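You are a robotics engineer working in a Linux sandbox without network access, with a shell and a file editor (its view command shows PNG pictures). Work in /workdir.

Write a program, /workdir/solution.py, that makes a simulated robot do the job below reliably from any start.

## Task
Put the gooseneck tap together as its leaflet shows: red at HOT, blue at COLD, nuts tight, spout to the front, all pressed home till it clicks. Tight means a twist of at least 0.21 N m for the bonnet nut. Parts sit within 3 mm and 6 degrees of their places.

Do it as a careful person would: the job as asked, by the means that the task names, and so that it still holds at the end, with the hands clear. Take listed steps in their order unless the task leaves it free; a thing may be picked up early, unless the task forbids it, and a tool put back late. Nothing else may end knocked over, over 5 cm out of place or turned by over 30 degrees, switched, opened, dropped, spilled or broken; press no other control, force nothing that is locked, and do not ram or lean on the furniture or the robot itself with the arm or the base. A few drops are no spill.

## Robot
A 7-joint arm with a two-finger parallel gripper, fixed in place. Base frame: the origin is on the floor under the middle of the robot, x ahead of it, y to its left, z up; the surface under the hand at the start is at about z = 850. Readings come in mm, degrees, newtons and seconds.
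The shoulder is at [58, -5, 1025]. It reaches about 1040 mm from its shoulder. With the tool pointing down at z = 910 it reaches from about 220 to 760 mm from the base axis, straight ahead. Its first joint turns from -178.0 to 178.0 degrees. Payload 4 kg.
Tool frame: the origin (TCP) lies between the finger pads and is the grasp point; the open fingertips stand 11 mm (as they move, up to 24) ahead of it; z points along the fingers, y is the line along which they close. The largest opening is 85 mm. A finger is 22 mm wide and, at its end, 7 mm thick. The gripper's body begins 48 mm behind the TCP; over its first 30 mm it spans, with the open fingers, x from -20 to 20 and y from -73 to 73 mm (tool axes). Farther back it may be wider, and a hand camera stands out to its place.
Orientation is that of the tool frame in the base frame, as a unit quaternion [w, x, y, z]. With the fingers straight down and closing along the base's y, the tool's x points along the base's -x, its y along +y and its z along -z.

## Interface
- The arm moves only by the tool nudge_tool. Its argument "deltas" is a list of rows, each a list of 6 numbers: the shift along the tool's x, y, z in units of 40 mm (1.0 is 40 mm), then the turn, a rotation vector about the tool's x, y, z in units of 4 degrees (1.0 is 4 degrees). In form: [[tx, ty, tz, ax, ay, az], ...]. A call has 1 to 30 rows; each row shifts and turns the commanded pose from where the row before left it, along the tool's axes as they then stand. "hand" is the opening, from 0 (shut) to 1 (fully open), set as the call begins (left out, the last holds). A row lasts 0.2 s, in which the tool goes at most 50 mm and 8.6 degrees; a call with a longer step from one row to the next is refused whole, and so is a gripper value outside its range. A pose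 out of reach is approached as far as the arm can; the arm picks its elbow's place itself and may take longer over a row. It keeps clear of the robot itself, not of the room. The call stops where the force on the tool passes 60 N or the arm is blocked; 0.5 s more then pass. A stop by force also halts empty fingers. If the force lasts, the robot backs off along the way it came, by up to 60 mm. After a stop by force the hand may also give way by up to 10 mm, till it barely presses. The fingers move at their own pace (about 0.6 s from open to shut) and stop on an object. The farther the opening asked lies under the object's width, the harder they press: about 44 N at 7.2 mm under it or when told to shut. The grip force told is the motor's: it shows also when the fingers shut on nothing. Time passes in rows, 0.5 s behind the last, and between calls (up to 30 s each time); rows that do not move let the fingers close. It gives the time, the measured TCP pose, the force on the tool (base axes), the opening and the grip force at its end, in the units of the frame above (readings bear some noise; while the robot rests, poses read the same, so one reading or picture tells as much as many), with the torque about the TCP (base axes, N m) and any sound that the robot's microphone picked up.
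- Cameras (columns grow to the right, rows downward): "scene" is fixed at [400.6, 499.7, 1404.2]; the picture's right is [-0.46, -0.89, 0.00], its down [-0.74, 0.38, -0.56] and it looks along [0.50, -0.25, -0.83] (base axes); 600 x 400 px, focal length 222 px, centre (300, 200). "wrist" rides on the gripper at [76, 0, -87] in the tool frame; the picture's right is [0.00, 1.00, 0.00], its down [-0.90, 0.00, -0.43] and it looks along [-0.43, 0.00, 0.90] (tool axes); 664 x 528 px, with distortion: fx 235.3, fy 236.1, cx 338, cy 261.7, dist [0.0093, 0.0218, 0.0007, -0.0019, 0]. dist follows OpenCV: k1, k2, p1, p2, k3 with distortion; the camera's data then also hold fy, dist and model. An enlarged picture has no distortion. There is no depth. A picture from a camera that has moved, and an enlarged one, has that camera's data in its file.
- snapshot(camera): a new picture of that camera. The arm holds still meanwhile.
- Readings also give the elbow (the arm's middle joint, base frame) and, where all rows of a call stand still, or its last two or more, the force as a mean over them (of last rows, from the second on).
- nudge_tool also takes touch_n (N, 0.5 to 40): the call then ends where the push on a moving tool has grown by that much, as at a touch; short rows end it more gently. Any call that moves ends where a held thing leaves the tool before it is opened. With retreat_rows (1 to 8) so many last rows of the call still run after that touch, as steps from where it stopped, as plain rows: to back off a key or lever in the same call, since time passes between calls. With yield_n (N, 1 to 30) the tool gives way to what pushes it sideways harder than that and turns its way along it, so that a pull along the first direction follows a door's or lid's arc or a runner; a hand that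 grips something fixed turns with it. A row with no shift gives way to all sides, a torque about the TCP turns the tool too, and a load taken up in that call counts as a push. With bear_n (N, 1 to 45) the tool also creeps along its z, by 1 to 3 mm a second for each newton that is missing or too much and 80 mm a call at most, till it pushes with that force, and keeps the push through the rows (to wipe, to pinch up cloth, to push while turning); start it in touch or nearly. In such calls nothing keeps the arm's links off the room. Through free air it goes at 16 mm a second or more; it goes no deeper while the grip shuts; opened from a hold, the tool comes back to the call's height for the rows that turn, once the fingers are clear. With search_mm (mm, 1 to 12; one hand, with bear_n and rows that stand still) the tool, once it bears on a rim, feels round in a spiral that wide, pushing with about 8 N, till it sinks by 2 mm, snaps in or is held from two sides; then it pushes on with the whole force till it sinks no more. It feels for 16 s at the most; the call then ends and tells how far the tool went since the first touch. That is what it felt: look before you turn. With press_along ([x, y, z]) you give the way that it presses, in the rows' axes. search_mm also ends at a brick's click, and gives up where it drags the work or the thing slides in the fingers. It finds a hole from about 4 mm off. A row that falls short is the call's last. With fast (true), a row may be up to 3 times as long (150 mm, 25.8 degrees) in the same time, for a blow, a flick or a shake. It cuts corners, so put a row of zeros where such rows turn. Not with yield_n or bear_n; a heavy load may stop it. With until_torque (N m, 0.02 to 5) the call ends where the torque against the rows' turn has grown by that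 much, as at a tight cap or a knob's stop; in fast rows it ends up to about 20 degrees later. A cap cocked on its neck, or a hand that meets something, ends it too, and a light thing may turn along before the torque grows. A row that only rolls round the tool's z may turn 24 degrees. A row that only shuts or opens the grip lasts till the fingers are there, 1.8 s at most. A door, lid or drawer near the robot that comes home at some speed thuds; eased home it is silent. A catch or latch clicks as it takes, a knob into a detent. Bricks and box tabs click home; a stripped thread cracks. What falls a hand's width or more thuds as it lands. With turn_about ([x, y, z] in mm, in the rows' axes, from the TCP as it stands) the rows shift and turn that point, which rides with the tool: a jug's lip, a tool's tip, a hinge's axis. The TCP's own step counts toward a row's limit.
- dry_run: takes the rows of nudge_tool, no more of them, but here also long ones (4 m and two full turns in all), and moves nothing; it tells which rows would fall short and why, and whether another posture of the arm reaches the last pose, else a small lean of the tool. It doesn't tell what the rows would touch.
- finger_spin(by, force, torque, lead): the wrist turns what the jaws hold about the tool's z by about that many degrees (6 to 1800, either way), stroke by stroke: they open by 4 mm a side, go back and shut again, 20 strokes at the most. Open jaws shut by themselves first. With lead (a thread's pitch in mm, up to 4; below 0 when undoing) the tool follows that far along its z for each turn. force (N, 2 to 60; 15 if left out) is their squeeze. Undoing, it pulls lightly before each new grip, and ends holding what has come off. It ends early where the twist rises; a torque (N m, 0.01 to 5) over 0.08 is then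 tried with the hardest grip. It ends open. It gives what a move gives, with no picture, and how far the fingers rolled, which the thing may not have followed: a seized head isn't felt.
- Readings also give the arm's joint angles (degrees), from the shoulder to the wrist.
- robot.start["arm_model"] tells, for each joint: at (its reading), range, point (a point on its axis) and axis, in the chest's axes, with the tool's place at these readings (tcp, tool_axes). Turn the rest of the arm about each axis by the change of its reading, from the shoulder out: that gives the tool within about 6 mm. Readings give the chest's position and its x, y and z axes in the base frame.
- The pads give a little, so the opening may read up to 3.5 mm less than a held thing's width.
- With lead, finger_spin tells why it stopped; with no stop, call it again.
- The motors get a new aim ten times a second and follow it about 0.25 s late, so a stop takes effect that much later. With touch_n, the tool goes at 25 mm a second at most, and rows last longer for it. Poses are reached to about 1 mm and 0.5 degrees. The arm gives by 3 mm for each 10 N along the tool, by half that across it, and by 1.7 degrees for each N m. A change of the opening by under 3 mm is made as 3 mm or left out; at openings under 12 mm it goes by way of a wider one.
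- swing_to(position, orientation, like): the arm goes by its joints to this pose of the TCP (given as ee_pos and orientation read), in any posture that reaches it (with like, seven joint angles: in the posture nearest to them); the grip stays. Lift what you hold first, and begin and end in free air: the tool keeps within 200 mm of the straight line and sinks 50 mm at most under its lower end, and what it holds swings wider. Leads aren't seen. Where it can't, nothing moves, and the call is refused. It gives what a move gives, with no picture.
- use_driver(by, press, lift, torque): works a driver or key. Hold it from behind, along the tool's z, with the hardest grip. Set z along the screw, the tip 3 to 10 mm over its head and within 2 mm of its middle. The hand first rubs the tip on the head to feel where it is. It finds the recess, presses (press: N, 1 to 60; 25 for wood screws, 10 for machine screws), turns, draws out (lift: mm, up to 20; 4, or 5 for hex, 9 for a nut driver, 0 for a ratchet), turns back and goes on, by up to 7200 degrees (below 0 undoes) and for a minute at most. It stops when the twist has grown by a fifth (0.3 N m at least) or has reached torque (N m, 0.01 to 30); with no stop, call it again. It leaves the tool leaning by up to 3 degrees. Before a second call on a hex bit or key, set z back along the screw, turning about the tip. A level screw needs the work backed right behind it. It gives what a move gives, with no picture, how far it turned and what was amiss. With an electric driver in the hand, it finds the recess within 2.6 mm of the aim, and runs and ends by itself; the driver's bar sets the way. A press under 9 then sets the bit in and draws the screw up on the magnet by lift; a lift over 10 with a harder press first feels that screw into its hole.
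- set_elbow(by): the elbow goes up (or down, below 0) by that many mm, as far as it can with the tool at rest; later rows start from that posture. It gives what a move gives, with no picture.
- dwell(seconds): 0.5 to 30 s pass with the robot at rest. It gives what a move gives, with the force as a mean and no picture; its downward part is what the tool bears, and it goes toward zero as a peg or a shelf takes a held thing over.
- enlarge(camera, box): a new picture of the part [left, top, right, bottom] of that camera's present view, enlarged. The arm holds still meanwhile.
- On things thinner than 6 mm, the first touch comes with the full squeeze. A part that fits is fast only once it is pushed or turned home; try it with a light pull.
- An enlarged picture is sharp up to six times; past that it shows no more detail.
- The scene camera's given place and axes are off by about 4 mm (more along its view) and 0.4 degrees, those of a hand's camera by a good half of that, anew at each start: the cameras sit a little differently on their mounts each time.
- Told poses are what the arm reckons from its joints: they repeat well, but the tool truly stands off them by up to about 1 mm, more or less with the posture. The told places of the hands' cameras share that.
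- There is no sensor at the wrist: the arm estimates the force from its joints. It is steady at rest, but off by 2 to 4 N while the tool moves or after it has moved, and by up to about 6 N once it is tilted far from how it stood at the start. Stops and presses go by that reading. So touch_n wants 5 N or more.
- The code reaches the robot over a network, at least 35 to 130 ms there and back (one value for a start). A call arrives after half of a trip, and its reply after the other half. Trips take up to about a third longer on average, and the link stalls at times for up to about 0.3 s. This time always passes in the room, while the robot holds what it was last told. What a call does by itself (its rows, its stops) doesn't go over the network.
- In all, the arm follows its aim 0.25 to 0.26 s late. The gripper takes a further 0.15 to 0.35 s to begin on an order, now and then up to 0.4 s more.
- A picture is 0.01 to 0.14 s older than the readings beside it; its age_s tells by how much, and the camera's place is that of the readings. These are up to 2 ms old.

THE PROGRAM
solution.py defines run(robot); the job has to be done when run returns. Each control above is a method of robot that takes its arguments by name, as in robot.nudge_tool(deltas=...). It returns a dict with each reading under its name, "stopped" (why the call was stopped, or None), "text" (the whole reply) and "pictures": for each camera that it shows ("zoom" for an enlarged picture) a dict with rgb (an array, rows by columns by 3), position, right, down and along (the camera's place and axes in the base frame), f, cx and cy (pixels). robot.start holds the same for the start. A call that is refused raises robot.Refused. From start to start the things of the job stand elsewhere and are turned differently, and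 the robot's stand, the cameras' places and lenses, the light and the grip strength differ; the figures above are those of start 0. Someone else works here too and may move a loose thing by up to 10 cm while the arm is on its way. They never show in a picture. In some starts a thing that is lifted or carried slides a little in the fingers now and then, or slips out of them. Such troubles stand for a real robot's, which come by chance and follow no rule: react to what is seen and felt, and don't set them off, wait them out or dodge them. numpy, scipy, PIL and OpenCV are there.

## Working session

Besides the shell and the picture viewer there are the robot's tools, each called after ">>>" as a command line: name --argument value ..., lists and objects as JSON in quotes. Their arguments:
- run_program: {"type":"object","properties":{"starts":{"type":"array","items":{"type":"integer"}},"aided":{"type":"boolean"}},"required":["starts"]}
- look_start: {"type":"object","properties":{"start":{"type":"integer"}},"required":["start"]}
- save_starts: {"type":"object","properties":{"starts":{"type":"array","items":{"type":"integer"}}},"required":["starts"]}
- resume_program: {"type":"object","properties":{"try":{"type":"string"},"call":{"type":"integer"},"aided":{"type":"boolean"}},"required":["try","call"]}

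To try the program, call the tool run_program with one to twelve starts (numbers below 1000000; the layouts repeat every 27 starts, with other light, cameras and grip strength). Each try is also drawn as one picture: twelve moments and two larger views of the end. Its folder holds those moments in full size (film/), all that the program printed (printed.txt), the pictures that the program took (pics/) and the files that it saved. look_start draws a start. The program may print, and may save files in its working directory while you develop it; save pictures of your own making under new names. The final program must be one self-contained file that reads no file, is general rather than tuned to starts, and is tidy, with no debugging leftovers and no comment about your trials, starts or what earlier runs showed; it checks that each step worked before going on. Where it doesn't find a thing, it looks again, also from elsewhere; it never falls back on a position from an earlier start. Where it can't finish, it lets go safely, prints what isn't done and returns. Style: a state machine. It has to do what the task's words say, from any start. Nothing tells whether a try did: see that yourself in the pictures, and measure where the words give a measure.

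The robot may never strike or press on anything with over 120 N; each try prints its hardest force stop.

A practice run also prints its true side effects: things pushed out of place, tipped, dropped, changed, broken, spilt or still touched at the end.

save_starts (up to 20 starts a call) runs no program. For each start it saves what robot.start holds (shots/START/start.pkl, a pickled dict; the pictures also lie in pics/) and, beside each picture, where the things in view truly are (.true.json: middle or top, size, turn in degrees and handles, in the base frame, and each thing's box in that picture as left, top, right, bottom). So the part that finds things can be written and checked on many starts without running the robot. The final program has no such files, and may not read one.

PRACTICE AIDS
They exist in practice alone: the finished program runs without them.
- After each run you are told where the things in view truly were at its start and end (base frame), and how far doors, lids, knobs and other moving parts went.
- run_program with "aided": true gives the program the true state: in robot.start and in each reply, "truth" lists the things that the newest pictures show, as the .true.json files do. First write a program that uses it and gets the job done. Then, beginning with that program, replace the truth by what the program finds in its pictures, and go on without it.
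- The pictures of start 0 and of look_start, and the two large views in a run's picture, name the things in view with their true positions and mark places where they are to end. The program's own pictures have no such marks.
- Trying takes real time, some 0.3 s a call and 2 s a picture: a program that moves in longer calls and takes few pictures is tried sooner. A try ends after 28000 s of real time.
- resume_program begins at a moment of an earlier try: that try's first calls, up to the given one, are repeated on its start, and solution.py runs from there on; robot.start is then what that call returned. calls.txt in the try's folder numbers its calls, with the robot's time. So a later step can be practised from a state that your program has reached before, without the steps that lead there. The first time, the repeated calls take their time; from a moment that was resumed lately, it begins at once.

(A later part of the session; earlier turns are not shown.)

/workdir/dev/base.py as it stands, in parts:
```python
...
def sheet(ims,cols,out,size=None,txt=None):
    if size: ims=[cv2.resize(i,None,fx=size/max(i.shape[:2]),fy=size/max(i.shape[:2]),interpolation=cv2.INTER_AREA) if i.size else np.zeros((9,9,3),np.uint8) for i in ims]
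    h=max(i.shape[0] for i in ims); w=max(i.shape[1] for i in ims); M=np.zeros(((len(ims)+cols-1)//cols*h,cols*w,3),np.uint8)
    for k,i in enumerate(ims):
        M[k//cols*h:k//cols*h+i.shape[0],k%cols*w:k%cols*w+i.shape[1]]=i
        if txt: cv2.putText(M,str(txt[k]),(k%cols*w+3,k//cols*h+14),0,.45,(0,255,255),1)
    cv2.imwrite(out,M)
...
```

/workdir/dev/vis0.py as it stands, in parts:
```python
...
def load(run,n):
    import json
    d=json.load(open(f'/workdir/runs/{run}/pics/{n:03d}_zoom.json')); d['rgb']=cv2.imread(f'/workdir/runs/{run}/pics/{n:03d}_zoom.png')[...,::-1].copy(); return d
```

```bash
cd /workdir && cat src/d_arm.py src/e_bench.py src/f_eye.py
```

```text
# ---------------------------------------------------------------------------------------------
# The arm
# ---------------------------------------------------------------------------------------------

class Setback(Exception):
    """A step has not worked; the job looks again and goes on from what it sees."""


def blend(start, goal, step, turn_step, long_way=False):
    """Poses from just after `start` to `goal`; the turn about the vertical may go the long way round."""
    spin = wrap(goal.yaw - start.yaw)
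    spin -= long_way * np.copysign(360, spin)
    rest = rotvec(rot(-UP * spin) @ goal.R @ start.R.T)
    count = int(max(norm(goal.p - start.p) / step, (abs(spin) + norm(rest)) / turn_step)) + 1
    return [Pose(start.p + (goal.p - start.p) * t, rot(UP * spin * t) @ rot(rest * t) @ start.R)
            for t in np.arange(1, count + 1) / count]


class Kinematics:
    """Foretells the joint angles, so that paths stay within reach and clear of the joints' limits."""

    def __init__(self, start):
        model = start["arm_model"]
        chest = Pose(start["chest position"], np.array(start["chest axes"]).T)
        self.at, self.limits = np.array(model["at"]), np.array(model["range"])
        self.limits[3] = 14, 132    # the elbow neither stretched out nor folded onto the arm
        self.points, self.axes = chest @ model["point"], unit(model["axis"] @ chest.R.T)
        self.tool = chest @ Pose(model["tcp"], np.array(model["tool_axes"]).T)

    def forward(self, joints):
        R, shift, points, axes = np.eye(3), np.zeros(3), [], []
        for turn, point, axis in zip(rot(self.axes * (joints - self.at)[:, None]), self.points, self.axes):
            points.append(R @ point + shift)
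            axes.append(R @ axis)
            R, shift = R @ turn, shift + R @ (point - turn @ point)
        return Pose(shift, R) @ self.tool, np.array(points), np.array(axes)

    def solve(self, pose, joints, free=np.ones(7)):
        """The joint angles nearest to the given ones that bring the tool to the pose, or None."""
        for _ in range(25):
            tool, points, axes = self.forward(joints)
            error = np.r_[(pose.p - tool.p) / 300, np.radians(rotvec(pose.R @ tool.R.T))]
            if np.abs(error).max() < 2e-3:
                return joints
            J = np.c_[np.cross(axes, tool.p - points) / 300, axes].T * free
            step = np.degrees(J.T @ np.linalg.solve(J @ J.T + 1e-3 * np.eye(6), error))
            joints = joints + step * min(1, 25 / np.abs(step).max())
        return None

    def margin(self, joints):
        """How many degrees the joints are from their limits."""
        return -np.inf if joints is None else min((joints - self.limits[:, 0]).min(), (self.limits[:, 1] - joints).min())

    def posture(self, pose):
        """The joint angles at this pose with the elbow up, or None."""
        wrist = pose.p - 310 * pose.axis
        if norm(wrist - self.points[1]) > 735:
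            return None
        joints = np.array([heading(wrist), 30, 0, 80, 0, 70, 0.])
        joints[6] = wrap(self.forward(joints)[0].yaw - pose.yaw)
        joints = self.solve(pose, joints, free=np.array([1, 1, 0, 1, 1, 1, 1]))
        return None if joints is None else wrap(joints)

    def track(self, poses, joints):
        """The joint angles after following the poses, or None where the arm could not."""
        least = min(3, self.margin(joints) - 1)
        for pose in poses:
            joints = self.solve(pose, joints)
            if self.margin(joints) < least:
                return None
        return joints


class Arm:
    """Moves the robot through poses, and keeps its latest readings."""

    def __init__(self, robot):
        self.robot, self.kinematics = robot, Kinematics(robot.start)
        self.read(robot.start)
        self.aim = self.tool

    def read(self, reply):
        w, x, y, z = reply["orientation"]
        self.tool = Pose(reply["ee_pos"], Rotation.from_quat([x, y, z, w]).as_matrix())
        self.joints, self.opening = np.array(reply["joint angles"]), reply["gripper_width"]
        self.force, self.moment = np.array(reply["contact_force"]), np.array(reply["moment"])
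        self.text = reply["text"]
        self.stopped = bool(reply["stopped"]) or "out of reach" in self.text

    def call(self, control, **arguments):
        self.read(getattr(self.robot, control)(**arguments))
        self.aim = self.tool

    def follow(self, poses, **options):
        """Goes through the poses, one row each; tells whether it came to the end."""
        for first in range(0, len(poses), 30):
            rows, aim = [], self.aim
            for pose in poses[first:first + 30]:
                rows.append(np.r_[aim.local(pose.p) / 40, rotvec(aim.R.T @ pose.R) / 4].tolist())
                aim = pose
            self.call("nudge_tool", deltas=rows, **options)
            if self.stopped:
                return False
            # Rows count from the commanded pose, which friction keeps a little off the measured one.
            if "bear_n" not in options and norm(aim.p - self.tool.p) < 2:
                self.aim = aim.turned(rot(0.2 * rotvec(self.tool.R @ aim.R.T))).shifted(0.2 * (self.tool.p - aim.p))
        return True

    def move(self, goal, step=20, **options):
        return self.follow(blend(self.aim, goal, step, 6) + [goal], **options)

    def wait(self, rows, **options):
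        return self.follow([self.aim] * rows, **options)

    def set_hand(self, opening):
        self.wait(2, hand=float(np.clip(opening / FULL_OPENING, 0, 1)))

    def raise_elbow(self):
        """The elbow sinks sideways as the arm works; this brings it back to the top."""
        upright = self.kinematics.posture(self.tool)
        if upright is not None and self.kinematics.margin(upright) > 5 and abs(wrap(self.joints[2])) > 35:
            self.call("set_elbow", by=200)


# ---------------------------------------------------------------------------------------------
# The bench as far as it is known, and clear paths over it
# ---------------------------------------------------------------------------------------------

class Thing:
    def __init__(self, shape, pose=None):
        self.shape, self.pose = shape, pose

    @property
    def middle(self):
        return self.pose @ self.shape.middle

    @property
    def points(self):
        return self.pose @ self.shape.surface


class Obstacles:
    def __init__(self, things, floor):
        self.points, self.floor = np.vstack([t.points for t in things] + [np.zeros((1, 3))]), floor
        self.tree = cKDTree(self.points)

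    def from_hand(self, tool, opening):
        """The hand's distance from the things; its palm and camera also count against the trays' rims."""
        hand = hand_at(round(opening))
        near = self.points[self.tree.query_ball_point(tool @ (0, 0, -130), 270)]
        lowest = (tool @ hand.corners[hand.corners[:, 2] < -45])[:, 2].min()
        return min(hand.distance(tool.local(near)), lowest - self.floor - TRAY_RIM)

    def from_shape(self, shape, pose):
        points = pose @ shape.surface[::2]
        return min(self.tree.query(points, distance_upper_bound=60)[0].min() - 2, points[:, 2].min() - self.floor)


class Bench:
    """Knows what stands where and what the hand holds, and takes the hand from place to place."""
    ROOM = 18

    def __init__(self, arm):
        self.arm, self.things, self.table = arm, [], TABLE_HEIGHT
        self.held, self.grasp = None, None
        self.lowest_unknown = 0

    def standing(self, *but):
        return [t for t in self.things if t.pose is not None and t is not self.held and t not in but]

    def obstacles(self, *but):
        return Obstacles(self.standing(*but), self.table)

    def clearance(self, tool, obstacles):
        """The room around the hand as it is now, with what it holds, if it were at that pose."""
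        room = min(obstacles.from_hand(tool, self.arm.opening), tool.p[2] - self.table - 25)
        return min(room, obstacles.from_shape(self.held.shape, tool @ self.grasp)) if self.held else room

    def detours(self, start, goal):
        """Lists of corners from start to goal: the straight way first, then ever higher and nearer to the robot."""
        yield [goal]
        for rise, reach in ((0, 900), (40, 900), (90, 680), (40, 600), (140, 600), (90, 480), (200, 520)):
            height = min(max(start.p[2], goal.p[2]) + rise, self.table + 350)
            up, over = (Pose(np.r_[end.p[:2] * min(1, reach / norm(end.p[:2])), max(height, end.p[2])], end.R)
                        for end in (start, goal))
            yield [up, over, goal]
            middle = level(heading(up.p + over.p)) * 460 + UP * height
            yield [up, Pose(middle, pointing_down(heading(middle) + 180)), over, goal]

    def route(self, goal):
        """A clear path to the goal that the arm can follow, as its legs; or None."""
        arm, obstacles = self.arm, self.obstacles()
        ends = [(end.p, self.clearance(end, obstacles)) for end in (arm.aim, goal)]

        def clear(pose):
            needed = min([self.ROOM] + [room - 1 + 0.1 * norm(pose.p - end) for end, room in ends])
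            return self.clearance(pose, obstacles) >= needed

        for corners in self.detours(arm.aim, goal):
            legs, start, joints = [], arm.aim, arm.joints
            for corner in corners:
                for long_way in (False, True)[:1 + (abs(wrap(corner.yaw - start.yaw)) > 1)]:
                    leg = blend(start, corner, 35, 7.5, long_way)
                    after = arm.kinematics.track(leg[::-2][::-1], joints)
                    if after is not None and all(map(clear, leg)):
                        legs.append(leg + [corner])
                        start, joints = corner, after
                        break
                else:
                    break
            else:
                return legs
        return None

    def travel(self, goal):
        """Takes the hand to the goal; tells whether there was a way."""
        self.arm.raise_elbow()
        legs = self.route(goal)
        if legs is None:
            return False
        if not self.arm.follow(sum(legs, []) + [goal]):
            raise Setback("the arm was stopped on its way")
        return True


# ---------------------------------------------------------------------------------------------
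# Looking with the hand camera
# ---------------------------------------------------------------------------------------------

class Eye:
    def __init__(self, arm, bench):
        self.arm, self.bench = arm, bench
        self.lens = arm.robot.start["pictures"]["wrist"]
        self.error = Pose()    # how the camera truly sits, relative to how it is told to sit
        self.offsets = []      # of the camera's told place from the tool's

    def take(self, point, radius):
        """An enlarged picture of a ball around the point, from where the hand is."""
        (height, width), f = self.lens["rgb"].shape[:2], self.lens["f"]
        q = (self.arm.tool @ MOUNT @ self.error).local(point)
        half = np.clip(radius * f * norm(q) / q[2] ** 2, height / 12, height / 2 - 2) * np.array([width / height, 1])
        centre = np.clip((self.lens["cx"], self.lens["cy"]) + f * q[:2] / q[2], half, (width, height) - half)
        box = np.round(np.r_[centre - half, centre + half]).astype(int).tolist()
        picture = self.arm.robot.enlarge(camera="wrist", box=box)["pictures"]["zoom"]
        told = told_pose(picture)
        self.offsets.append(told.p - (told @ MOUNT.inverse()).R @ MOUNT.p - self.arm.tool.p)
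        told = told.shifted(-np.median(self.offsets, 0))
        return View(picture, told @ self.error, told @ MOUNT.inverse(), self.arm.opening)

    def viewpoints(self, point, radius, distance, earlier, yaw, pitch):
        """Tool poses that see the ball from another side than the earlier views do, the handiest first."""
        slants, sides, scales = (g.ravel() for g in np.meshgrid((8, 20, 32, 44), np.arange(0, 360, 20), (1, 1.25, 1.6)))
        rays = level(sides) * np.sin(np.radians(slants))[:, None] + UP * np.cos(np.radians(slants))[:, None]
        cost = 2 * np.abs(slants - 26) + 300 * (scales - 1)
        for view in earlier:
            cost = cost + 25 * np.maximum(35 - np.degrees(np.arccos(rays @ unit(view.camera.p - point) * 0.9999)), 0)
        eyes, now, found = point + rays * distance * scales[:, None], self.arm.aim, []
        spread = np.degrees(np.arcsin(np.minimum(radius / distance / scales, 1)))
        for turn, lean in itertools.product(np.arange(-180, 180, 20), (0, -20, 20) if pitch is None else (pitch,)):
            R = pointing_down(now.yaw + turn, lean)
            across, down = np.degrees(np.arctan2((-rays @ R @ MOUNT.R)[:, :2].T, -rays @ R @ MOUNT.axis))
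            fits = (np.abs(across) + spread < 45) & (down - spread > -44) & (down + spread < 10)
            places = eyes - R @ MOUNT.p
            effort = 0.4 * norm(places - now.p) + 3 * abs(lean) + np.abs(across) + np.abs(down + 15)
            effort += 0.7 * abs(turn) if yaw is None else 10 * abs(wrap(now.yaw + turn - yaw))
            found += [(c, p, R) for c, p in zip((cost + effort)[fits], places[fits])]
        return (Pose(p, R) for _, p, R in sorted(found, key=lambda f: f[0]))

    def look(self, point, radius, distance=220, earlier=(), yaw=None, pitch=None):
        """Goes to where the ball around the point can be seen well, and takes its picture."""
        bench, kinematics = self.bench, self.arm.kinematics
        obstacles, tries = bench.obstacles(), 0
        screens = obstacles.points[(norm(obstacles.points - point) > radius) & (obstacles.points[:, 2] > point[2])] - point
        for tool in self.viewpoints(point, radius, distance, earlier, yaw, pitch):
            if kinematics.margin(kinematics.posture(tool)) < 12 or tool.p[2] < bench.lowest_unknown:
                continue
            if bench.clearance(tool, obstacles) < 25:
                continue
            ray = unit(tool @ MOUNT.p - point)
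            if (norm(screens - np.outer(screens @ ray, ray)) < min(0.4 * radius, 15)).sum() > 5:
                continue
            if bench.travel(tool):
                return self.take(point, radius)
            tries += 1
            if tries > 8:
                break
        raise Setback("there is no place to look from")

    def calibrate(self, body):
        """Finds how the camera sits on its mount, from views of the tap body at several turns of the hand."""
        views, top = [], body.pose @ (0, 0, 55)
        for turn, pitch in ((45, 0), (135, 0), (180, -25), (225, 0), (270, 25), (315, 0)):
            views.append(self.look(top, 75, 230, views[-2:], heading(top) + turn, pitch))
        told = [view.camera @ self.error.inverse() for view in views]
        poses = [refine(BODY, search(BODY, [body.pose], [view], 9, 1)[0][1], [view], (9, 9, 3, 0.3, 0.3, 3))
                 for view in views]
        x = np.r_[body.pose.p, body.pose.yaw, np.zeros(6)]

        def errors(x):
            body.pose, self.error = spun(x[3], x[:3]), Pose(x[4:7], rot(x[7:]))
            values = [[(x[2] - TABLE_HEIGHT) / 1.5], x[4:7] / 4, x[7:] / 0.5]
            for view, camera, (points, found, normals, weight) in zip(views, told, edges):
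                view.camera = camera @ self.error
                across = ((view.project(body.pose @ points) - found) * normals).sum(1)
                values.append(across * weight / view.pixels_per_mm(top) / 0.4)
            return np.concatenate(values)

        for reach in (0.8, 0.8, 0.6):
            edges = []
            for view, pose in zip(views, poses):
                points, tangents = view.visible_edges(BODY, pose)
                edges.append((points, *view.nearest_edges(pose @ points, tangents @ pose.R.T, reach * view.pixels_per_mm(top))))
            x = least_squares(errors, x, loss="soft_l1", f_scale=0.5).x
            errors(x)
            poses = [body.pose] * len(views)
        self.bench.table = body.pose.p[2]
        return views
```

```bash
cd /workdir/dev && for f in mk.sh tail.py mechlib.py base.py lg.sh show.py mech2.py mech3.py mech4.py; do echo "### $f"; cat $f; done
```

```text
### mk.sh
#!/bin/bash
# mk.sh [extra files]: builds solution.py from src + extras
cd /workdir; cat src/[a-y]_*.py > solution.py; for f in "$@"; do cat dev/$f >> solution.py; done; python3 -m py_compile solution.py && wc -l solution.py
### tail.py


# ---- development only: logging ----
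import os, pickle, time, json, traceback
np.set_printoptions(precision=2, suppress=True, linewidth=200)
_LOG = open('log.txt', 'a')
_VIEWS = []
_ROBOT = [None]
def log(*a):
    print(f"[{getattr(_ROBOT[0], '_n', 0) - 1}]", *a, file=_LOG, flush=True)
_STD = ('time_s', 'ee_pos', 'orientation', 'contact_force', 'moment', 'gripper_width', 'finger_force', 'joint angles', 'elbow', 'chest position', 'chest axes', "joints allow a turn about the tool's z of")
def _call(self, control, **kw):
    _ROBOT[0] = self.robot
    t = time.time()
    o = getattr(self.robot, control)(**kw)
    self.read(o); self.aim = self.tool
    extra = [l for l in o['text'].split('\n') if l.split(':')[0] not in _STD and l.strip()]
    k = {a: (len(b) if a == 'deltas' else np.round(b, 2).tolist()) for a, b in kw.items()}
    log('   ', control[:6], str(k).replace("'", ""), f"p={self.tool.p} yaw={self.tool.yaw:.0f} tilt={180 - self.tool.tilt:.1f} F={self.force} M={self.moment} w={self.opening}/{o['finger_force']} q={self.joints.round().astype(int)} {time.time()-t:.1f}s", (o['stopped'] or '')[:60], [l[:150] for l in extra if not l.startswith(('stopped', 'mean force'))] or '')
Arm.call = _call
_take = Eye.take
def _take2(self, point, radius):
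    _ROBOT[0] = self.arm.robot
    v = _take(self, point, radius)
    v.n = self.arm.robot._n - 1
    _VIEWS.append(dict(n=v.n, f=v.f, c=v.centre, camera=(v.camera.p, v.camera.R), tool=(v.tool.p, v.tool.R), w=self.arm.opening, point=point, radius=radius))
    pickle.dump(_VIEWS, open('views.pkl', 'wb'))
    log('    picture', np.round(point), radius, 'from', np.round(v.camera.p))
    return v
Eye.take = _take2
START = int(os.getcwd().split('start')[-1].split('_')[0]) if 'start' in os.getcwd() else -1
def truth(name):
    th = {}
    for cam in ('scene', 'wrist'):
        for t in json.load(open(f'/workdir/shots/{START % 27}/pics/000_{cam}.true.json'))['things']:
            if name in t['name']: th[tuple(t['centre'])] = t
    return list(th.values())
### mechlib.py

def seed(name, shape, h):
    out=[]
    for t in truth(name):
        out.append(Thing(shape, spun(t['yaw'], np.r_[t['centre'][:2], 855 if t['foot_top_z'][0]>852 else 850])))
    return out

def setup(robot):
    if 'wrist' not in robot.start.get('pictures',{}):
        st=pickle.load(open(f'/workdir/shots/{START}/start.pkl','rb')); robot.start.setdefault('arm_model',st['arm_model']); robot.start['pictures']=st['pictures']
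    arm=Arm(robot); bench=Bench(arm); eye=Eye(arm,bench)
    T={}
    T['body']=seed('tap body',BODY,0)[0]
    T['hot']=seed('hot cart',cartridge_shape('red'),0)[0]; T['cold']=seed('cold cart',cartridge_shape('blue'),0)[0]
    for k,n,sh in (('nut','bonnet',NUT),('bell','bell',BELL),('handle','cross',HANDLE)):
        for i,t in enumerate(seed(n,sh,0)): T[k+str(i)]=t
    T['rod']=seed('rod',ROD,0)[0]
    T['spout']=Thing(SPOUT,spun(3,(576,-57,855)))
    T['leaflet']=Thing(LEAFLET,spun(0,(668,190,850)))
    bench.things=list(T.values())
    return arm,bench,eye,T

def locate(eye,t,spread=(9,9,3,1,1,5),radius=6):
    vs=[]
    for k in range(2): vs.append(eye.look(t.middle,t.shape.radius+12 if t.shape is not BODY else 75,earlier=vs))
    g=search(t.shape,[t.pose],vs,radius,1)[0][1]
    t.pose=refine(t.shape,g,vs,spread,reaches=(2.5,1.5,1,.6,.4))
    log('located',t.pose.p,round(t.pose.yaw,1),round(t.pose.tilt,1),round(quality(t.shape,t.pose,vs),2))

def grip_pose(az,pitch,h,inset,w):
    R=pointing_down(az,pitch); return Pose(UP*h-R[:,2]*(fingertip(w)-inset),R)

def pick(arm,bench,eye,t,h,inset,w,azs,pitches=(0,),lift=80,goal=None,turns=(0,)):
    K=arm.kinematics; best=None; ob=bench.obstacles(t)
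    for az,pitch in itertools.product(azs,pitches):
        g=grip_pose(az,pitch,h,inset,w); tool=t.pose@g
        m=min(K.margin(K.posture(tool)),30)+min(ob.from_hand(tool,w+12),15)*3-0.03*abs(wrap(tool.yaw-arm.tool.yaw))-.5*abs(pitch)+min(K.margin(K.posture(tool.shifted(UP*lift))),10)
        if goal: m+=max(min(K.margin(K.posture(goal@spun(k)@g)),30)+min(ob.from_hand(goal@spun(k)@g,w+8),15)*3 for k in turns)
        if best is None or m>best[0]: best=(m,tool)
    tool=best[1]; log('pick',best[0],tool.p,tool.yaw)
    assert bench.travel(tool.shifted(UP*70))
    arm.set_hand(w+14)
    arm.move(tool.shifted(UP*25)); arm.move(tool,step=5,touch_n=8)
    arm.set_hand(0)
    bench.held,bench.grasp=t,arm.tool.inverse()@t.pose
    eye.take(t.middle,t.shape.radius+6)
    if t.shape in (SPOUT,):
        tool=arm.aim.turned(rotation_onto(t.pose.axis,UP),t.pose@(0,0,11))
        for z in (2,10,18,30):
            arm.move(tool.shifted(UP*z),step=2); t.pose=arm.tool@bench.grasp; eye.take(t.pose@(0,0,12),35)
    arm.move(tool.shifted(UP*lift),step=12)
    assert arm.opening>3
    t.pose=arm.tool@bench.grasp
    eye.take(t.middle,t.shape.radius+6)

def over(arm,bench,eye,goal,turns,hover):
    K=arm.kinematics; best=None; ob=bench.obstacles(); t=bench.held
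    for k in turns:
        tool=goal@spun(k)@bench.grasp.inverse()
        m=min(K.margin(K.posture(tool)),30)+min(ob.from_hand(tool,arm.opening+8),15)*3-0.03*abs(wrap(tool.yaw-arm.tool.yaw))
        if best is None or m>best[0]: best=(m,tool)
    tool=best[1]; log('over',best[0],tool.p,tool.yaw)
    assert bench.travel(tool.shifted(UP*hover))
    t.pose=arm.tool@bench.grasp
    eye.take(t.middle,t.shape.radius+6)
    return tool

def height(arm,bench,T,tag):
    p=T['body'].pose.inverse()@arm.tool@bench.grasp
    log(tag,'part in body frame',p.p,round(p.yaw,1),round(p.tilt,1))

def release(arm,bench,w):
    t=bench.held; t.pose=arm.tool@bench.grasp; bench.held=None
    arm.set_hand(w); arm.move(arm.aim.shifted(UP*70))


def press(arm,bench,T,forces):
    for f in forces:
        arm.wait(4,bear_n=f,press_along=(arm.tool.R.T@-UP).tolist()); height(arm,bench,T,f'bear {f}')
def restore(robot):
    arm,bench,eye,T=setup(robot); body=T['body']
    eye.error=Pose([-2.31,-3.23,3.7],rot([-0.23,0.09,-0.08])); bench.table=851.03; body.pose=spun(60.75,[548.8,195.5,851.1]); eye.offsets=[np.array([2.15,.1,.25])]*5
    T['hot'].pose=body.pose@spun(0,(-51,0,42)); T['cold'].pose=body.pose@spun(0,(51,0,42)); T['nut0'].pose=body.pose@spun(0,(-51,0,62))
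    return arm,bench,eye,T,body
### base.py
import pickle,sys,glob,json,time
for f in sorted(glob.glob('/workdir/src/[a-y]_*.py')): exec(compile(open(f).read(),f,'exec'))
np.set_printoptions(precision=2,suppress=True,linewidth=170)
def draw(v,items,scale=2,crop=True,m=25,others=(),txt=''):
    im=cv2.resize(np.ascontiguousarray(v.rgb[...,::-1]),None,fx=scale,fy=scale,interpolation=cv2.INTER_CUBIC); A=[]
    for sh,pose in items:
        U=(v.project(pose@v.visible_edges(sh,pose,others)[0])+.5)*scale-.5; A.append(U)
        for u in U: cv2.circle(im,(int(u[0]*16),int(u[1]*16)),int(8*scale+4),(0,255,0),-1,cv2.LINE_AA,4)
    U=np.vstack(A) if A else []
    if crop and len(U):
        lo=np.maximum(U.min(0)-m,0).astype(int); hi=(U.max(0)+m).astype(int); im=im[lo[1]:hi[1],lo[0]:hi[0]].copy()
    return im
def sheet(ims,cols,out,size=None,txt=None):
    if size: ims=[cv2.resize(i,None,fx=size/max(i.shape[:2]),fy=size/max(i.shape[:2]),interpolation=cv2.INTER_AREA) if i.size else np.zeros((9,9,3),np.uint8) for i in ims]
    h=max(i.shape[0] for i in ims); w=max(i.shape[1] for i in ims); M=np.zeros(((len(ims)+cols-1)//cols*h,cols*w,3),np.uint8)
    for k,i in enumerate(ims):
        M[k//cols*h:k//cols*h+i.shape[0],k%cols*w:k%cols*w+i.shape[1]]=i
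        if txt: cv2.putText(M,str(txt[k]),(k%cols*w+3,k//cols*h+14),0,.45,(0,255,255),1)
    cv2.imwrite(out,M)
def loadpic(run,n):
    d=json.load(open(f'/workdir/runs/{run}/pics/{n:03d}_zoom.json')); d['rgb']=cv2.imread(f'/workdir/runs/{run}/pics/{n:03d}_zoom.png')[...,::-1].copy(); return d
def mkview(pic,mount,off,w=85):
    told=Pose(np.array(pic['position'])-off,np.array([pic['right'],pic['down'],pic['along']]).T)
    return View(pic,told@Pose(mount[:3],rot(mount[3:])),told@MOUNT.inverse(),w)
def truth(start,name):
    th={}
    for cam in ('scene','wrist'):
        for t in json.load(open(f'/workdir/shots/{start%27}/pics/000_{cam}.true.json'))['things']:
            if name in t['name']: th[tuple(t['centre'])]=t
    return list(th.values())
def rundir(run):
    return run if run.startswith('/') else sorted(glob.glob(f'/workdir/runs/{run}*'))[-1]
class Views(dict):
    def __init__(s,run):
        d=rundir(run); s.info={}; V=pickle.load(open(d+'/views.pkl','rb'))
        files=sorted(glob.glob(d+'/pics/*_zoom.png'),key=lambda f:int(f.split('/')[-1].split('_')[0]))
        files=files[-len(V):]
        for v,f in zip(V,files): s.info[v['n']]=(v,f)
    def __missing__(s,n):
        v,f=s.info[n]; s[n]=View(dict(rgb=cv2.imread(f)[...,::-1].copy(),f=v['f'],cx=v['c'][0],cy=v['c'][1]),Pose(*v['camera']),Pose(*v['tool']),v['w']); s[n].point=v['point']; return s[n]
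### lg.sh
#!/bin/bash
d=$(ls -d /workdir/runs/$1* | tail -1)
grep -vE "nudge_ .deltas: [0-9]+\} .*s +$|set_el|^\[[0-9-]+\]     picture" $d/log.txt | sed -E 's/, press_along: \[[^]]*\]//; s/q=\[[^]]*\]//; s/: the force on the tool changed by as much a//' | cut -c1-250
### show.py
from base import *
V=Views(sys.argv[1]); ns=[int(a) for a in sys.argv[2:]]
sheet([V[n].rgb[...,::-1] for n in ns],min(len(ns),4 if len(ns)>9 else 3),'/workdir/dev/m1.png',400 if len(ns)>9 else 500,txt=ns)
### mech2.py

def run(robot):
  try:
    arm,bench,eye,T,body=restore(robot)
    t=T['nut1']; locate(eye,t)
    goal=body.pose@spun(0,(51,0,104))
    pick(arm,bench,eye,t,6,4.5,30,range(30,360,60))
    tool=over(arm,bench,eye,goal,range(0,360,30),25)
    arm.move(tool.shifted(-UP*25)); height(arm,bench,T,'above')
    arm.move(tool.shifted(-UP*50),step=3,touch_n=6); height(arm,bench,T,'touch')
    for k in range(3):
        arm.call('finger_spin',by=1440,force=15,torque=0.3,lead=1.75); height(arm,bench,T,'spun')
        if arm.stopped: break
    release(arm,bench,45)
    for name,side in (('bell0',-1),('bell1',1)):
        t=T[name]; locate(eye,t)
        goal=body.pose@spun(0,(side*51,0,40))
        pick(arm,bench,eye,t,23,10,43,range(0,360,20),(0,-12,-24,12,24),lift=60,goal=goal,turns=range(0,360,60))
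        tool=over(arm,bench,eye,goal,range(0,360,20),85)
        arm.move(tool.shifted(UP*25)); height(arm,bench,T,'above')
        arm.move(tool.shifted(-UP*10),step=3,touch_n=6); height(arm,bench,T,'touch')
        press(arm,bench,T,(10,20,30,40,1))
        release(arm,bench,53)
    t=T['rod']; locate(eye,t,(9,9,3,3,3,5))
    goal=body.pose@spun(0,(0,20.5,42))
    pick(arm,bench,eye,t,70,9,14,range(0,360,20),(0,-12,12),lift=60,goal=goal,turns=range(0,360,60))
    tool=over(arm,bench,eye,goal,range(0,360,20),70)
    arm.move(tool.shifted(UP*28)); height(arm,bench,T,'above')
    arm.move(tool.shifted(-UP*35),step=3,touch_n=6); height(arm,bench,T,'touch')
    press(arm,bench,T,(10,20,30,40,1))
    release(arm,bench,26)
    locate(eye,body,(5,5,.3,.1,.1,3),3)
  except Exception:
    log(traceback.format_exc()); print(traceback.format_exc())
### mech3.py

def run(robot):
  try:
    arm,bench,eye,T,body=restore(robot); body.pose=spun(60.3,[548.9,195.7,851.2])
    T['nut1'].pose=body.pose@spun(0,(51,0,62)); T['bell0'].pose=body.pose@spun(0,(-51,0,42)); T['bell1'].pose=body.pose@spun(0,(51,0,42)); T['rod'].pose=body.pose@spun(0,(0,20.5,42))
    t=T['spout']; t.pose=spun(0,(576,-58,856)); locate(eye,t,(9,9,1,3,3,9))
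    goal=body.pose@spun(0,(0,0,42))
    pick(arm,bench,eye,t,90,12,14,(90,270),(0,),lift=60,goal=goal)
    tool=over(arm,bench,eye,goal.shifted(body.pose.R@(0,-6,0)),(0,),95)
    assert arm.force[2]>-3.5
    arm.move(tool.shifted(UP*27)); height(arm,bench,T,'above'); eye.take(body.pose@(0,0,70),40)
    tool=tool.shifted(body.pose.R@(0,6,0)); arm.move(tool.shifted(UP*26)); height(arm,bench,T,'above')
    arm.move(tool.shifted(-UP*10),step=3,touch_n=6); height(arm,bench,T,'touch')
    press(arm,bench,T,(10,15,20,25,30,35,45,1))
    release(arm,bench,30); t.pose=goal
    for name,side in (('handle0',-1),('handle1',1)):
        t=T[name]; locate(eye,t,(9,9,3,6,6,5))
        goal=body.pose@spun(0,(side*51,0,88))
        pick(arm,bench,eye,t,12,9,32,range(45,360,90),(0,),lift=60,goal=goal,turns=range(0,360,90))
        tool=over(arm,bench,eye,goal,range(0,360,90),45)
        arm.move(tool.shifted(UP*20)); height(arm,bench,T,'above')
        arm.move(tool.shifted(-UP*10),step=3,touch_n=6); height(arm,bench,T,'touch')
        press(arm,bench,T,(10,15,20,25,30,35,45,1))
        release(arm,bench,44)
    locate(eye,body,(5,5,.3,.1,.1,3),3)
  except Exception:
    log(traceback.format_exc()); print(traceback.format_exc())
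### mech4.py

def run(robot):
  try:
    arm,bench,eye,T,body=restore(robot)
    arm.set_hand(0)
    for k in range(14):
        arm.follow([arm.aim.turned(rot(-UP*2))]); 
        log('roll',k,round(arm.tool.yaw,1),arm.moment,arm.force,arm.opening)
    arm.follow([arm.aim.turned(rot(UP*1))]); arm.set_hand(48); log('open',arm.moment)
    arm.move(arm.aim.shifted(UP*70))
    locate(eye,body,(5,5,.3,.1,.1,9),12)
    top=body.pose@(51,0,104)
    tool=Pose(top+UP*fingertip(0),pointing_down(200)); bench.travel(tool.shifted(UP*30)); arm.set_hand(0)
    arm.move(tool.shifted(-UP*5),step=3,touch_n=6); log('touch at',arm.tool.p-tool.p)
    for f in (20,35,45):
        arm.wait(5,bear_n=f); log('bear',arm.tool.p-tool.p)
    arm.follow([arm.aim.shifted(-UP*2.5)]); arm.wait(2);log('more',arm.tool.p-tool.p,arm.force)
    arm.move(arm.aim.shifted(UP*40)); arm.set_hand(22); arm.move(tool.shifted(-UP*20),step=5,touch_n=8); arm.set_hand(0)
    for k in range(5):
        arm.follow([arm.aim.shifted(UP*1.5)]); log('pull',arm.tool.p-tool.p,arm.force)
  except Exception:
    log(traceback.format_exc()); print(traceback.format_exc())
```

View /workdir/start0/pics/000_scene.png

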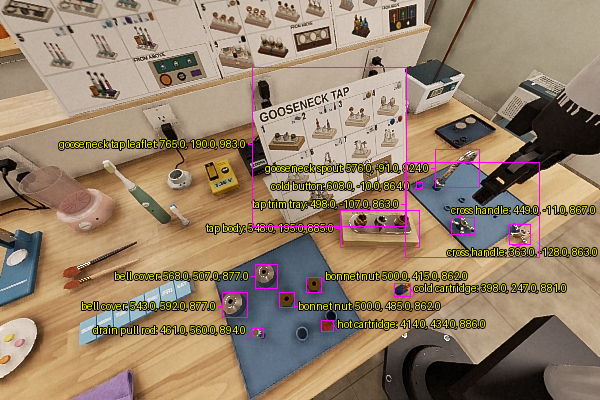

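```bash
cd /workdir && python3 - <<'E'
import json,glob
for s in (0,5,7,10,2,14):
    th={}
    for cam in ('scene','wrist'):
        for t in json.load(open(f'shots/{s}/pics/000_{cam}.true.json'))['things']:
            th[(t['name'],tuple(t['centre']))]=t
    print('##',s)
    for t in th.values():
        if s==0 or any(k in t['name'] for k in('button','tray','handle')): print({k:v for k,v in t.items() if k not in('box','pixels')})
E
ls runs; ls runs/006_start0; cat dev/t1.py dev/cal2.py
```

```text
## 0
{'name': 'tap body', 'centre': [548.0, 195.0, 885.0], 'size': [190.0, 90.0, 70.0], 'yaw': 61.0, 'tilt': 0, 'foot_top_z': [850.0, 920.0]}
{'name': 'hot cartridge', 'centre': [414.0, 434.0, 886.0], 'size': [18.0, 24.0, 62.0], 'yaw': 151.0, 'tilt': 0, 'foot_top_z': [855.0, 917.0]}
{'name': 'bell cover', 'centre': [568.0, 507.0, 877.0], 'size': [46.0, 46.0, 45.0], 'yaw': 155.0, 'tilt': 0, 'foot_top_z': [855.0, 900.0]}
{'name': 'cold cartridge', 'centre': [398.0, 247.0, 881.0], 'size': [18.0, 24.0, 62.0], 'yaw': 138.0, 'tilt': 0, 'foot_top_z': [850.0, 912.0]}
{'name': 'bell cover', 'centre': [543.0, 592.0, 877.0], 'size': [46.0, 46.0, 45.0], 'yaw': 67.0, 'tilt': 0, 'foot_top_z': [855.0, 900.0]}
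{'name': 'drain pull rod', 'centre': [461.0, 560.0, 894.0], 'size': [14.0, 14.0, 78.0], 'yaw': -90.0, 'tilt': 2, 'foot_top_z': [855.0, 933.0]}
{'name': 'bonnet nut', 'centre': [500.0, 415.0, 862.0], 'size': [30.0, 35.0, 14.0], 'yaw': -90.0, 'tilt': 0, 'foot_top_z': [855.0, 869.0]}
{'name': 'cross handle', 'centre': [449.0, -11.0, 867.0], 'size': [56.0, 56.0, 24.0], 'yaw': -143.0, 'tilt': 1, 'foot_top_z': [854.0, 880.0]}
{'name': 'bonnet nut', 'centre': [500.0, 485.0, 862.0], 'size': [30.0, 35.0, 14.0], 'yaw': -90.0, 'tilt': 0, 'foot_top_z': [855.0, 869.0]}
{'name': 'cross handle', 'centre': [363.0, -128.0, 863.0], 'size': [56.0, 56.0, 24.0], 'yaw': -21.0, 'tilt': 6, 'foot_top_z': [847.0, 879.0]}
{'name': 'cold button', 'centre': [608.0, -10.0, 864.0], 'size': [18.0, 18.0, 15.0], 'yaw': 90.0, 'tilt': 90, 'foot_top_z': [851.0, 876.0]}
{'name': 'gooseneck spout', 'centre': [576.0, -91.0, 924.0], 'size': [26.0, 90.0, 140.0], 'yaw': 0.0, 'tilt': 2, 'foot_top_z': [852.0, 996.0]}
{'name': 'tap trim tray', 'centre': [498.0, -107.0, 863.0], 'size': [260.0, 250.0, 26.0], 'yaw': -90.0, 'tilt': 0, 'foot_top_z': [850.0, 876.0]}
{'name': 'gooseneck tap leaflet', 'centre': [765.0, 190.0, 983.0], 'size': [420.0, 193.0, 265.0], 'yaw': -90.0, 'tilt': 0, 'foot_top_z': [850.0, 1115.0]}
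## 5
{'name': 'cross handle', 'centre': [345.0, -233.0, 867.0], 'size': [56.0, 56.0, 24.0], 'yaw': -24.0, 'tilt': 0, 'foot_top_z': [855.0, 879.0]}
{'name': 'hot button', 'centre': [539.0, -122.0, 862.0], 'size': [18.0, 18.0, 15.0], 'yaw': 38.0, 'tilt': 0, 'foot_top_z': [855.0, 870.0]}
{'name': 'cross handle', 'centre': [433.0, -309.0, 867.0], 'size': [56.0, 56.0, 24.0], 'yaw': -96.0, 'tilt': 0, 'foot_top_z': [855.0, 879.0]}
{'name': 'cold button', 'centre': [355.0, -311.0, 862.0], 'size': [18.0, 18.0, 15.0], 'yaw': 163.0, 'tilt': 0, 'foot_top_z': [855.0, 870.0]}
{'name': 'tap trim tray', 'centre': [456.0, -217.0, 863.0], 'size': [260.0, 250.0, 26.0], 'yaw': -87.0, 'tilt': 0, 'foot_top_z': [850.0, 876.0]}
## 7
{'name': 'cross handle', 'centre': [352.0, -171.0, 867.0], 'size': [56.0, 56.0, 24.0], 'yaw': 87.0, 'tilt': 0, 'foot_top_z': [855.0, 879.0]}
{'name': 'hot button', 'centre': [595.0, -275.0, 859.0], 'size': [18.0, 18.0, 15.0], 'yaw': -88.0, 'tilt': 90, 'foot_top_z': [846.0, 871.0]}
{'name': 'cross handle', 'centre': [468.0, -305.0, 867.0], 'size': [56.0, 56.0, 24.0], 'yaw': -38.0, 'tilt': 0, 'foot_top_z': [855.0, 879.0]}
{'name': 'cold button', 'centre': [337.0, -35.0, 857.0], 'size': [18.0, 18.0, 15.0], 'yaw': -152.0, 'tilt': 180, 'foot_top_z': [850.0, 865.0]}
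{'name': 'tap trim tray', 'centre': [450.0, -210.0, 863.0], 'size': [260.0, 250.0, 26.0], 'yaw': -90.0, 'tilt': 0, 'foot_top_z': [850.0, 876.0]}
## 10
{'name': 'cross handle', 'centre': [591.0, -249.0, 867.0], 'size': [56.0, 56.0, 24.0], 'yaw': 151.0, 'tilt': 0, 'foot_top_z': [855.0, 879.0]}
{'name': 'hot button', 'centre': [590.0, -78.0, 862.0], 'size': [18.0, 18.0, 15.0], 'yaw': -158.0, 'tilt': 0, 'foot_top_z': [855.0, 870.0]}
{'name': 'cross handle', 'centre': [514.0, -197.0, 867.0], 'size': [56.0, 56.0, 24.0], 'yaw': -87.0, 'tilt': 0, 'foot_top_z': [855.0, 879.0]}
{'name': 'cold button', 'centre': [609.0, -166.0, 862.0], 'size': [18.0, 18.0, 15.0], 'yaw': -16.0, 'tilt': 0, 'foot_top_z': [855.0, 870.0]}
{'name': 'tap trim tray', 'centre': [598.0, -151.0, 863.0], 'size': [260.0, 250.0, 26.0], 'yaw': -102.0, 'tilt': 0, 'foot_top_z': [850.0, 876.0]}
## 2
{'name': 'cross handle', 'centre': [428.0, -85.0, 867.0], 'size': [56.0, 56.0, 24.0], 'yaw': -90.0, 'tilt': 0, 'foot_top_z': [855.0, 879.0]}
{'name': 'hot button', 'centre': [358.0, -42.0, 859.0], 'size': [18.0, 18.0, 15.0], 'yaw': -92.0, 'tilt': 90, 'foot_top_z': [848.0, 869.0]}
{'name': 'cross handle', 'centre': [470.0, -218.0, 867.0], 'size': [56.0, 56.0, 24.0], 'yaw': -41.0, 'tilt': 0, 'foot_top_z': [855.0, 879.0]}
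{'name': 'cold button', 'centre': [478.0, -10.0, 859.0], 'size': [18.0, 18.0, 15.0], 'yaw': -175.0, 'tilt': 90, 'foot_top_z': [848.0, 869.0]}
{'name': 'tap parts tray', 'centre': [500.0, 440.0, 864.0], 'size': [260.0, 250.0, 29.0], 'yaw': -90.0, 'tilt': 0, 'foot_top_z': [850.0, 879.0]}
## 14
{'name': 'cross handle', 'centre': [526.0, -19.0, 863.0], 'size': [56.0, 56.0, 24.0], 'yaw': -169.0, 'tilt': 6, 'foot_top_z': [847.0, 879.0]}
{'name': 'hot button', 'centre': [598.0, -10.0, 859.0], 'size': [18.0, 18.0, 15.0], 'yaw': -2.0, 'tilt': 90, 'foot_top_z': [846.0, 871.0]}
{'name': 'cross handle', 'centre': [439.0, -55.0, 867.0], 'size': [56.0, 56.0, 24.0], 'yaw': -40.0, 'tilt': 0, 'foot_top_z': [855.0, 879.0]}
{'name': 'cold button', 'centre': [545.0, -219.0, 862.0], 'size': [18.0, 18.0, 15.0], 'yaw': -5.0, 'tilt': 0, 'foot_top_z': [855.0, 870.0]}
{'name': 'tap parts tray', 'centre': [503.0, 439.0, 864.0], 'size': [260.0, 250.0, 29.0], 'yaw': -89.0, 'tilt': 0, 'foot_top_z': [850.0, 879.0]}
003_start0
004_start0
005_start0
006_start0
006_start10
006_start5
006_start7
007_start0
008_start0
009_start0
010_start0
011_start0
012_start0
calls.txt
film
film.png
pics
printed.txt
shots.pkl
solution.py
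from base import *
m=pickle.load(open('mounts.pkl','rb'))[0]
V=lambda n:mkview(loadpic('004_start0',n),m[4:],np.array([2.2,.1,2.8]))
ims=[];txt=[]
for sh,ns,p,yaw in ((BODY,(12,14),[548,195,850],61),(cartridge_shape('red'),(19,22),[414,434,855],151),(BELL,(34,36),[568,507,855],0),(NUT,(41,43),[500,415,855],-90),(ROD,(48,50),[460,560,855],0),(HANDLE,(56,58),[449,-11,855],-143),(SPOUT,(70,73),[530,-65,855],3)):
    t=time.time(); vs=[V(n) for n in ns]; g=spun(yaw,p)
    s,g=search(sh,[g],vs,6,1)[0]
    g=refine(sh,g,vs,(9,9,3,3,3,5),reaches=(2.5,1.5,1,.6,.4))
    print(round(s,2),g.p,g.yaw.round(1),g.axis*57.3,quality(sh,g,vs).round(2),np.round(paint_share(sh,g,vs),2),round(time.time()-t,2),len(sh.surface))
    ims+=[draw(v,[(sh,g)]) for v in vs]
sheet(ims,5,'m1.png',400)
from vis0 import *
def geom():
    L=[circle([s*51,0,70],r,50) for s in(-1,1) for r in (12.4,9.7)]+[circle([0,0,64],14,50),circle([0,0,63],8.4,50),circle([0,20.5,66],5.9,24),circle([0,20.5,65],2.7,24)]
    return np.vstack([l[0] for l in L]),np.vstack([l[1] for l in L])
P0,T0=geom()
def score(v,P,T):
    gx=cv2.Sobel(v.img,cv2.CV_32F,1,0)/8; gy=cv2.Sobel(v.img,cv2.CV_32F,0,1)/8
    a=(gx*gx-gy*gy).sum(2); b=2*(gx*gy).sum(2); m=(gx*gx+gy*gy).sum(2)+9
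    F=cv2.GaussianBlur(np.dstack([a/m,b/m]),(0,0),1.5)
    U=v.project(P); t=v.project(P+.1*T)-U; t/=np.linalg.norm(t,axis=-1)[...,None]
    f=v.sample(U,F); return (f[...,0]*(t[...,1]**2-t[...,0]**2)-2*f[...,1]*t[...,0]*t[...,1]).mean(-1)
mounts={}
for st in (0,5,7,10):
    S=[s for s in pickle.load(open(f'/workdir/runs/006_start{st}/shots.pkl','rb')) if s['tag']=='cal']
    t=truth(st,'tap body')[0]
    V=[View(s['pic']) for s in S]
    x=np.r_[t['centre'][:2],850,t['yaw'],np.zeros(6)]
    def m1(x,v): R=rot([0,0,x[3]]); return P0@R.T+x[:3],T0@R.T
    pts=[]
    for v in V:
        P,T=m1(x,v); G=np.array([[i,j,0] for i in np.arange(-8,8,.5) for j in np.arange(-8,8,.5)])
        sc=score(v,P[None]+G[:,None],T); y=x[:4].copy(); y[:3]+=G[sc.argmax()]
        y,r=fit([v],m1,y,[1.5,1,.7,.5]); pts.append(v.project(m1(y,v)[0]))
    def model(x,v): v.set(x[4:10]); return m1(x,v)
    pr=lambda x:x[4:10]*[.05,.05,.05,.5,.5,.5]
    x=least_squares(lambda x:np.concatenate([(v.project(model(x,v)[0])-U).ravel()[::7] for v,U in zip(V,pts)]+[pr(x)*20]),x).x
    x,r=fit(V,model,x,[1,.8,.6],pr)
    print(st,x[:4],t['centre'],t['yaw'],x[4:10],np.median(abs(r))); mounts[st]=x
    for v,s in zip(V,S):
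        v.set(x[4:]); y,r=fit([v],lambda y,v:m1(np.r_[y[:2],x[2],y[2]],v),x[[0,1,3]],[1,.7,.5]); print((y-x[[0,1,3]])[:2],end='')
    print()
pickle.dump(mounts,open('mounts.pkl','wb'))
```

```bash
cd /workdir/dev && cat ../runs/006_start0/solution.py | tail -40; python3 - <<'E'
from base import *
ims=[];txt=[]
for st in (0,7):
    S=pickle.load(open(f'/workdir/runs/006_start{st}/shots.pkl','rb'))
    for s in S:
        if s['tag']!='cal':
            ims.append(s['pic']['rgb'][...,::-1]); txt.append(f"{st} {s['tag']} {np.round(s['pic']['position'])} f={s['pic']['f']:.0f}")
    print([s['tag'] for s in S], S[0]['pic']['rgb'].shape, S[0].keys())
sheet(ims,4,'m1.png',500,txt)
E
```

```text
import sys; sys.path.insert(0,'/workdir/dev')
from arm0 import *
def run(robot):
    a=Arm(robot)
    start=int(os.getcwd().split('start')[-1])
    B=np.array(truth(start,'tap body')[0]['centre']); B[2]=920
    a.go([a.p[0],a.p[1],1130])
    p=np.array([450,0,1130.]); R=down(-60)
    qq=a.kin.ik(p,R,[0,20,0,80,0,80,30],100); print(qq)
    w=Rotation.from_matrix(R).as_quat()
    a.call('swing_to',position=list(p),orientation=[w[3],w[0],w[1],w[2]],like=[float(x) for x in qq]); print(a.q)
    for y in (-320,-150,20,190,360,510):
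        X=np.array([500,y,865.]); R=down(-90 if y<0 else -90 if y<100 else 0 if y<300 else 60)
        c=np.array([min(500,np.sqrt(max(600**2-y*y,380**2))),min(y,440),1210.])
        a.fly(c-R@CAM_AT,R)
        a.zoom(X,190,'survey')
    a.go(np.r_[B[:2],1110])
    for yaw in (45,-45,-135,-225):
        a.fly(np.r_[B[:2],1030],down(yaw+heading(B)))
        a.zoom(B,70,'cal')
    for yaw,off,z in ((-180,[76,0],1030),(-90,[0,0],1120),(-90,[-100,0],1060),(0,[76,0],1030),(0,[0,100],1030),(0,[0,-100],1030)):
        R=down(yaw)
        a.fly(np.r_[B[:2]+off,z] if off!=[76,0] else np.r_[(B-R@CAM_AT)[:2],z],R)
        a.zoom(B,70,'cal')
    a.fly(B+[-110,0,110],down(0,30)); a.zoom(B,70,'cal')
    a.fly(B+[-60,0,110],down(0,0))
    for w in (40,):
        a.grip(w,4); a.zoom(a.p+a.R@[0,0,10],25,'finger')
    a.save()
['survey', 'survey', 'survey', 'survey', 'survey', 'survey', 'cal', 'cal', 'cal', 'cal', 'cal', 'cal', 'cal', 'cal', 'cal', 'cal', 'cal', 'finger'] (524, 664, 3) dict_keys(['tag', 'pic', 'p', 'R', 'q', 'w', 'X', 'truth', 'n'])
['survey', 'survey', 'survey', 'survey', 'survey', 'survey', 'cal', 'cal', 'cal', 'cal', 'cal', 'cal', 'cal', 'cal', 'cal', 'cal', 'cal', 'finger'] (524, 664, 3) dict_keys(['tag', 'pic', 'p', 'R', 'q', 'w', 'X', 'truth', 'n'])
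```

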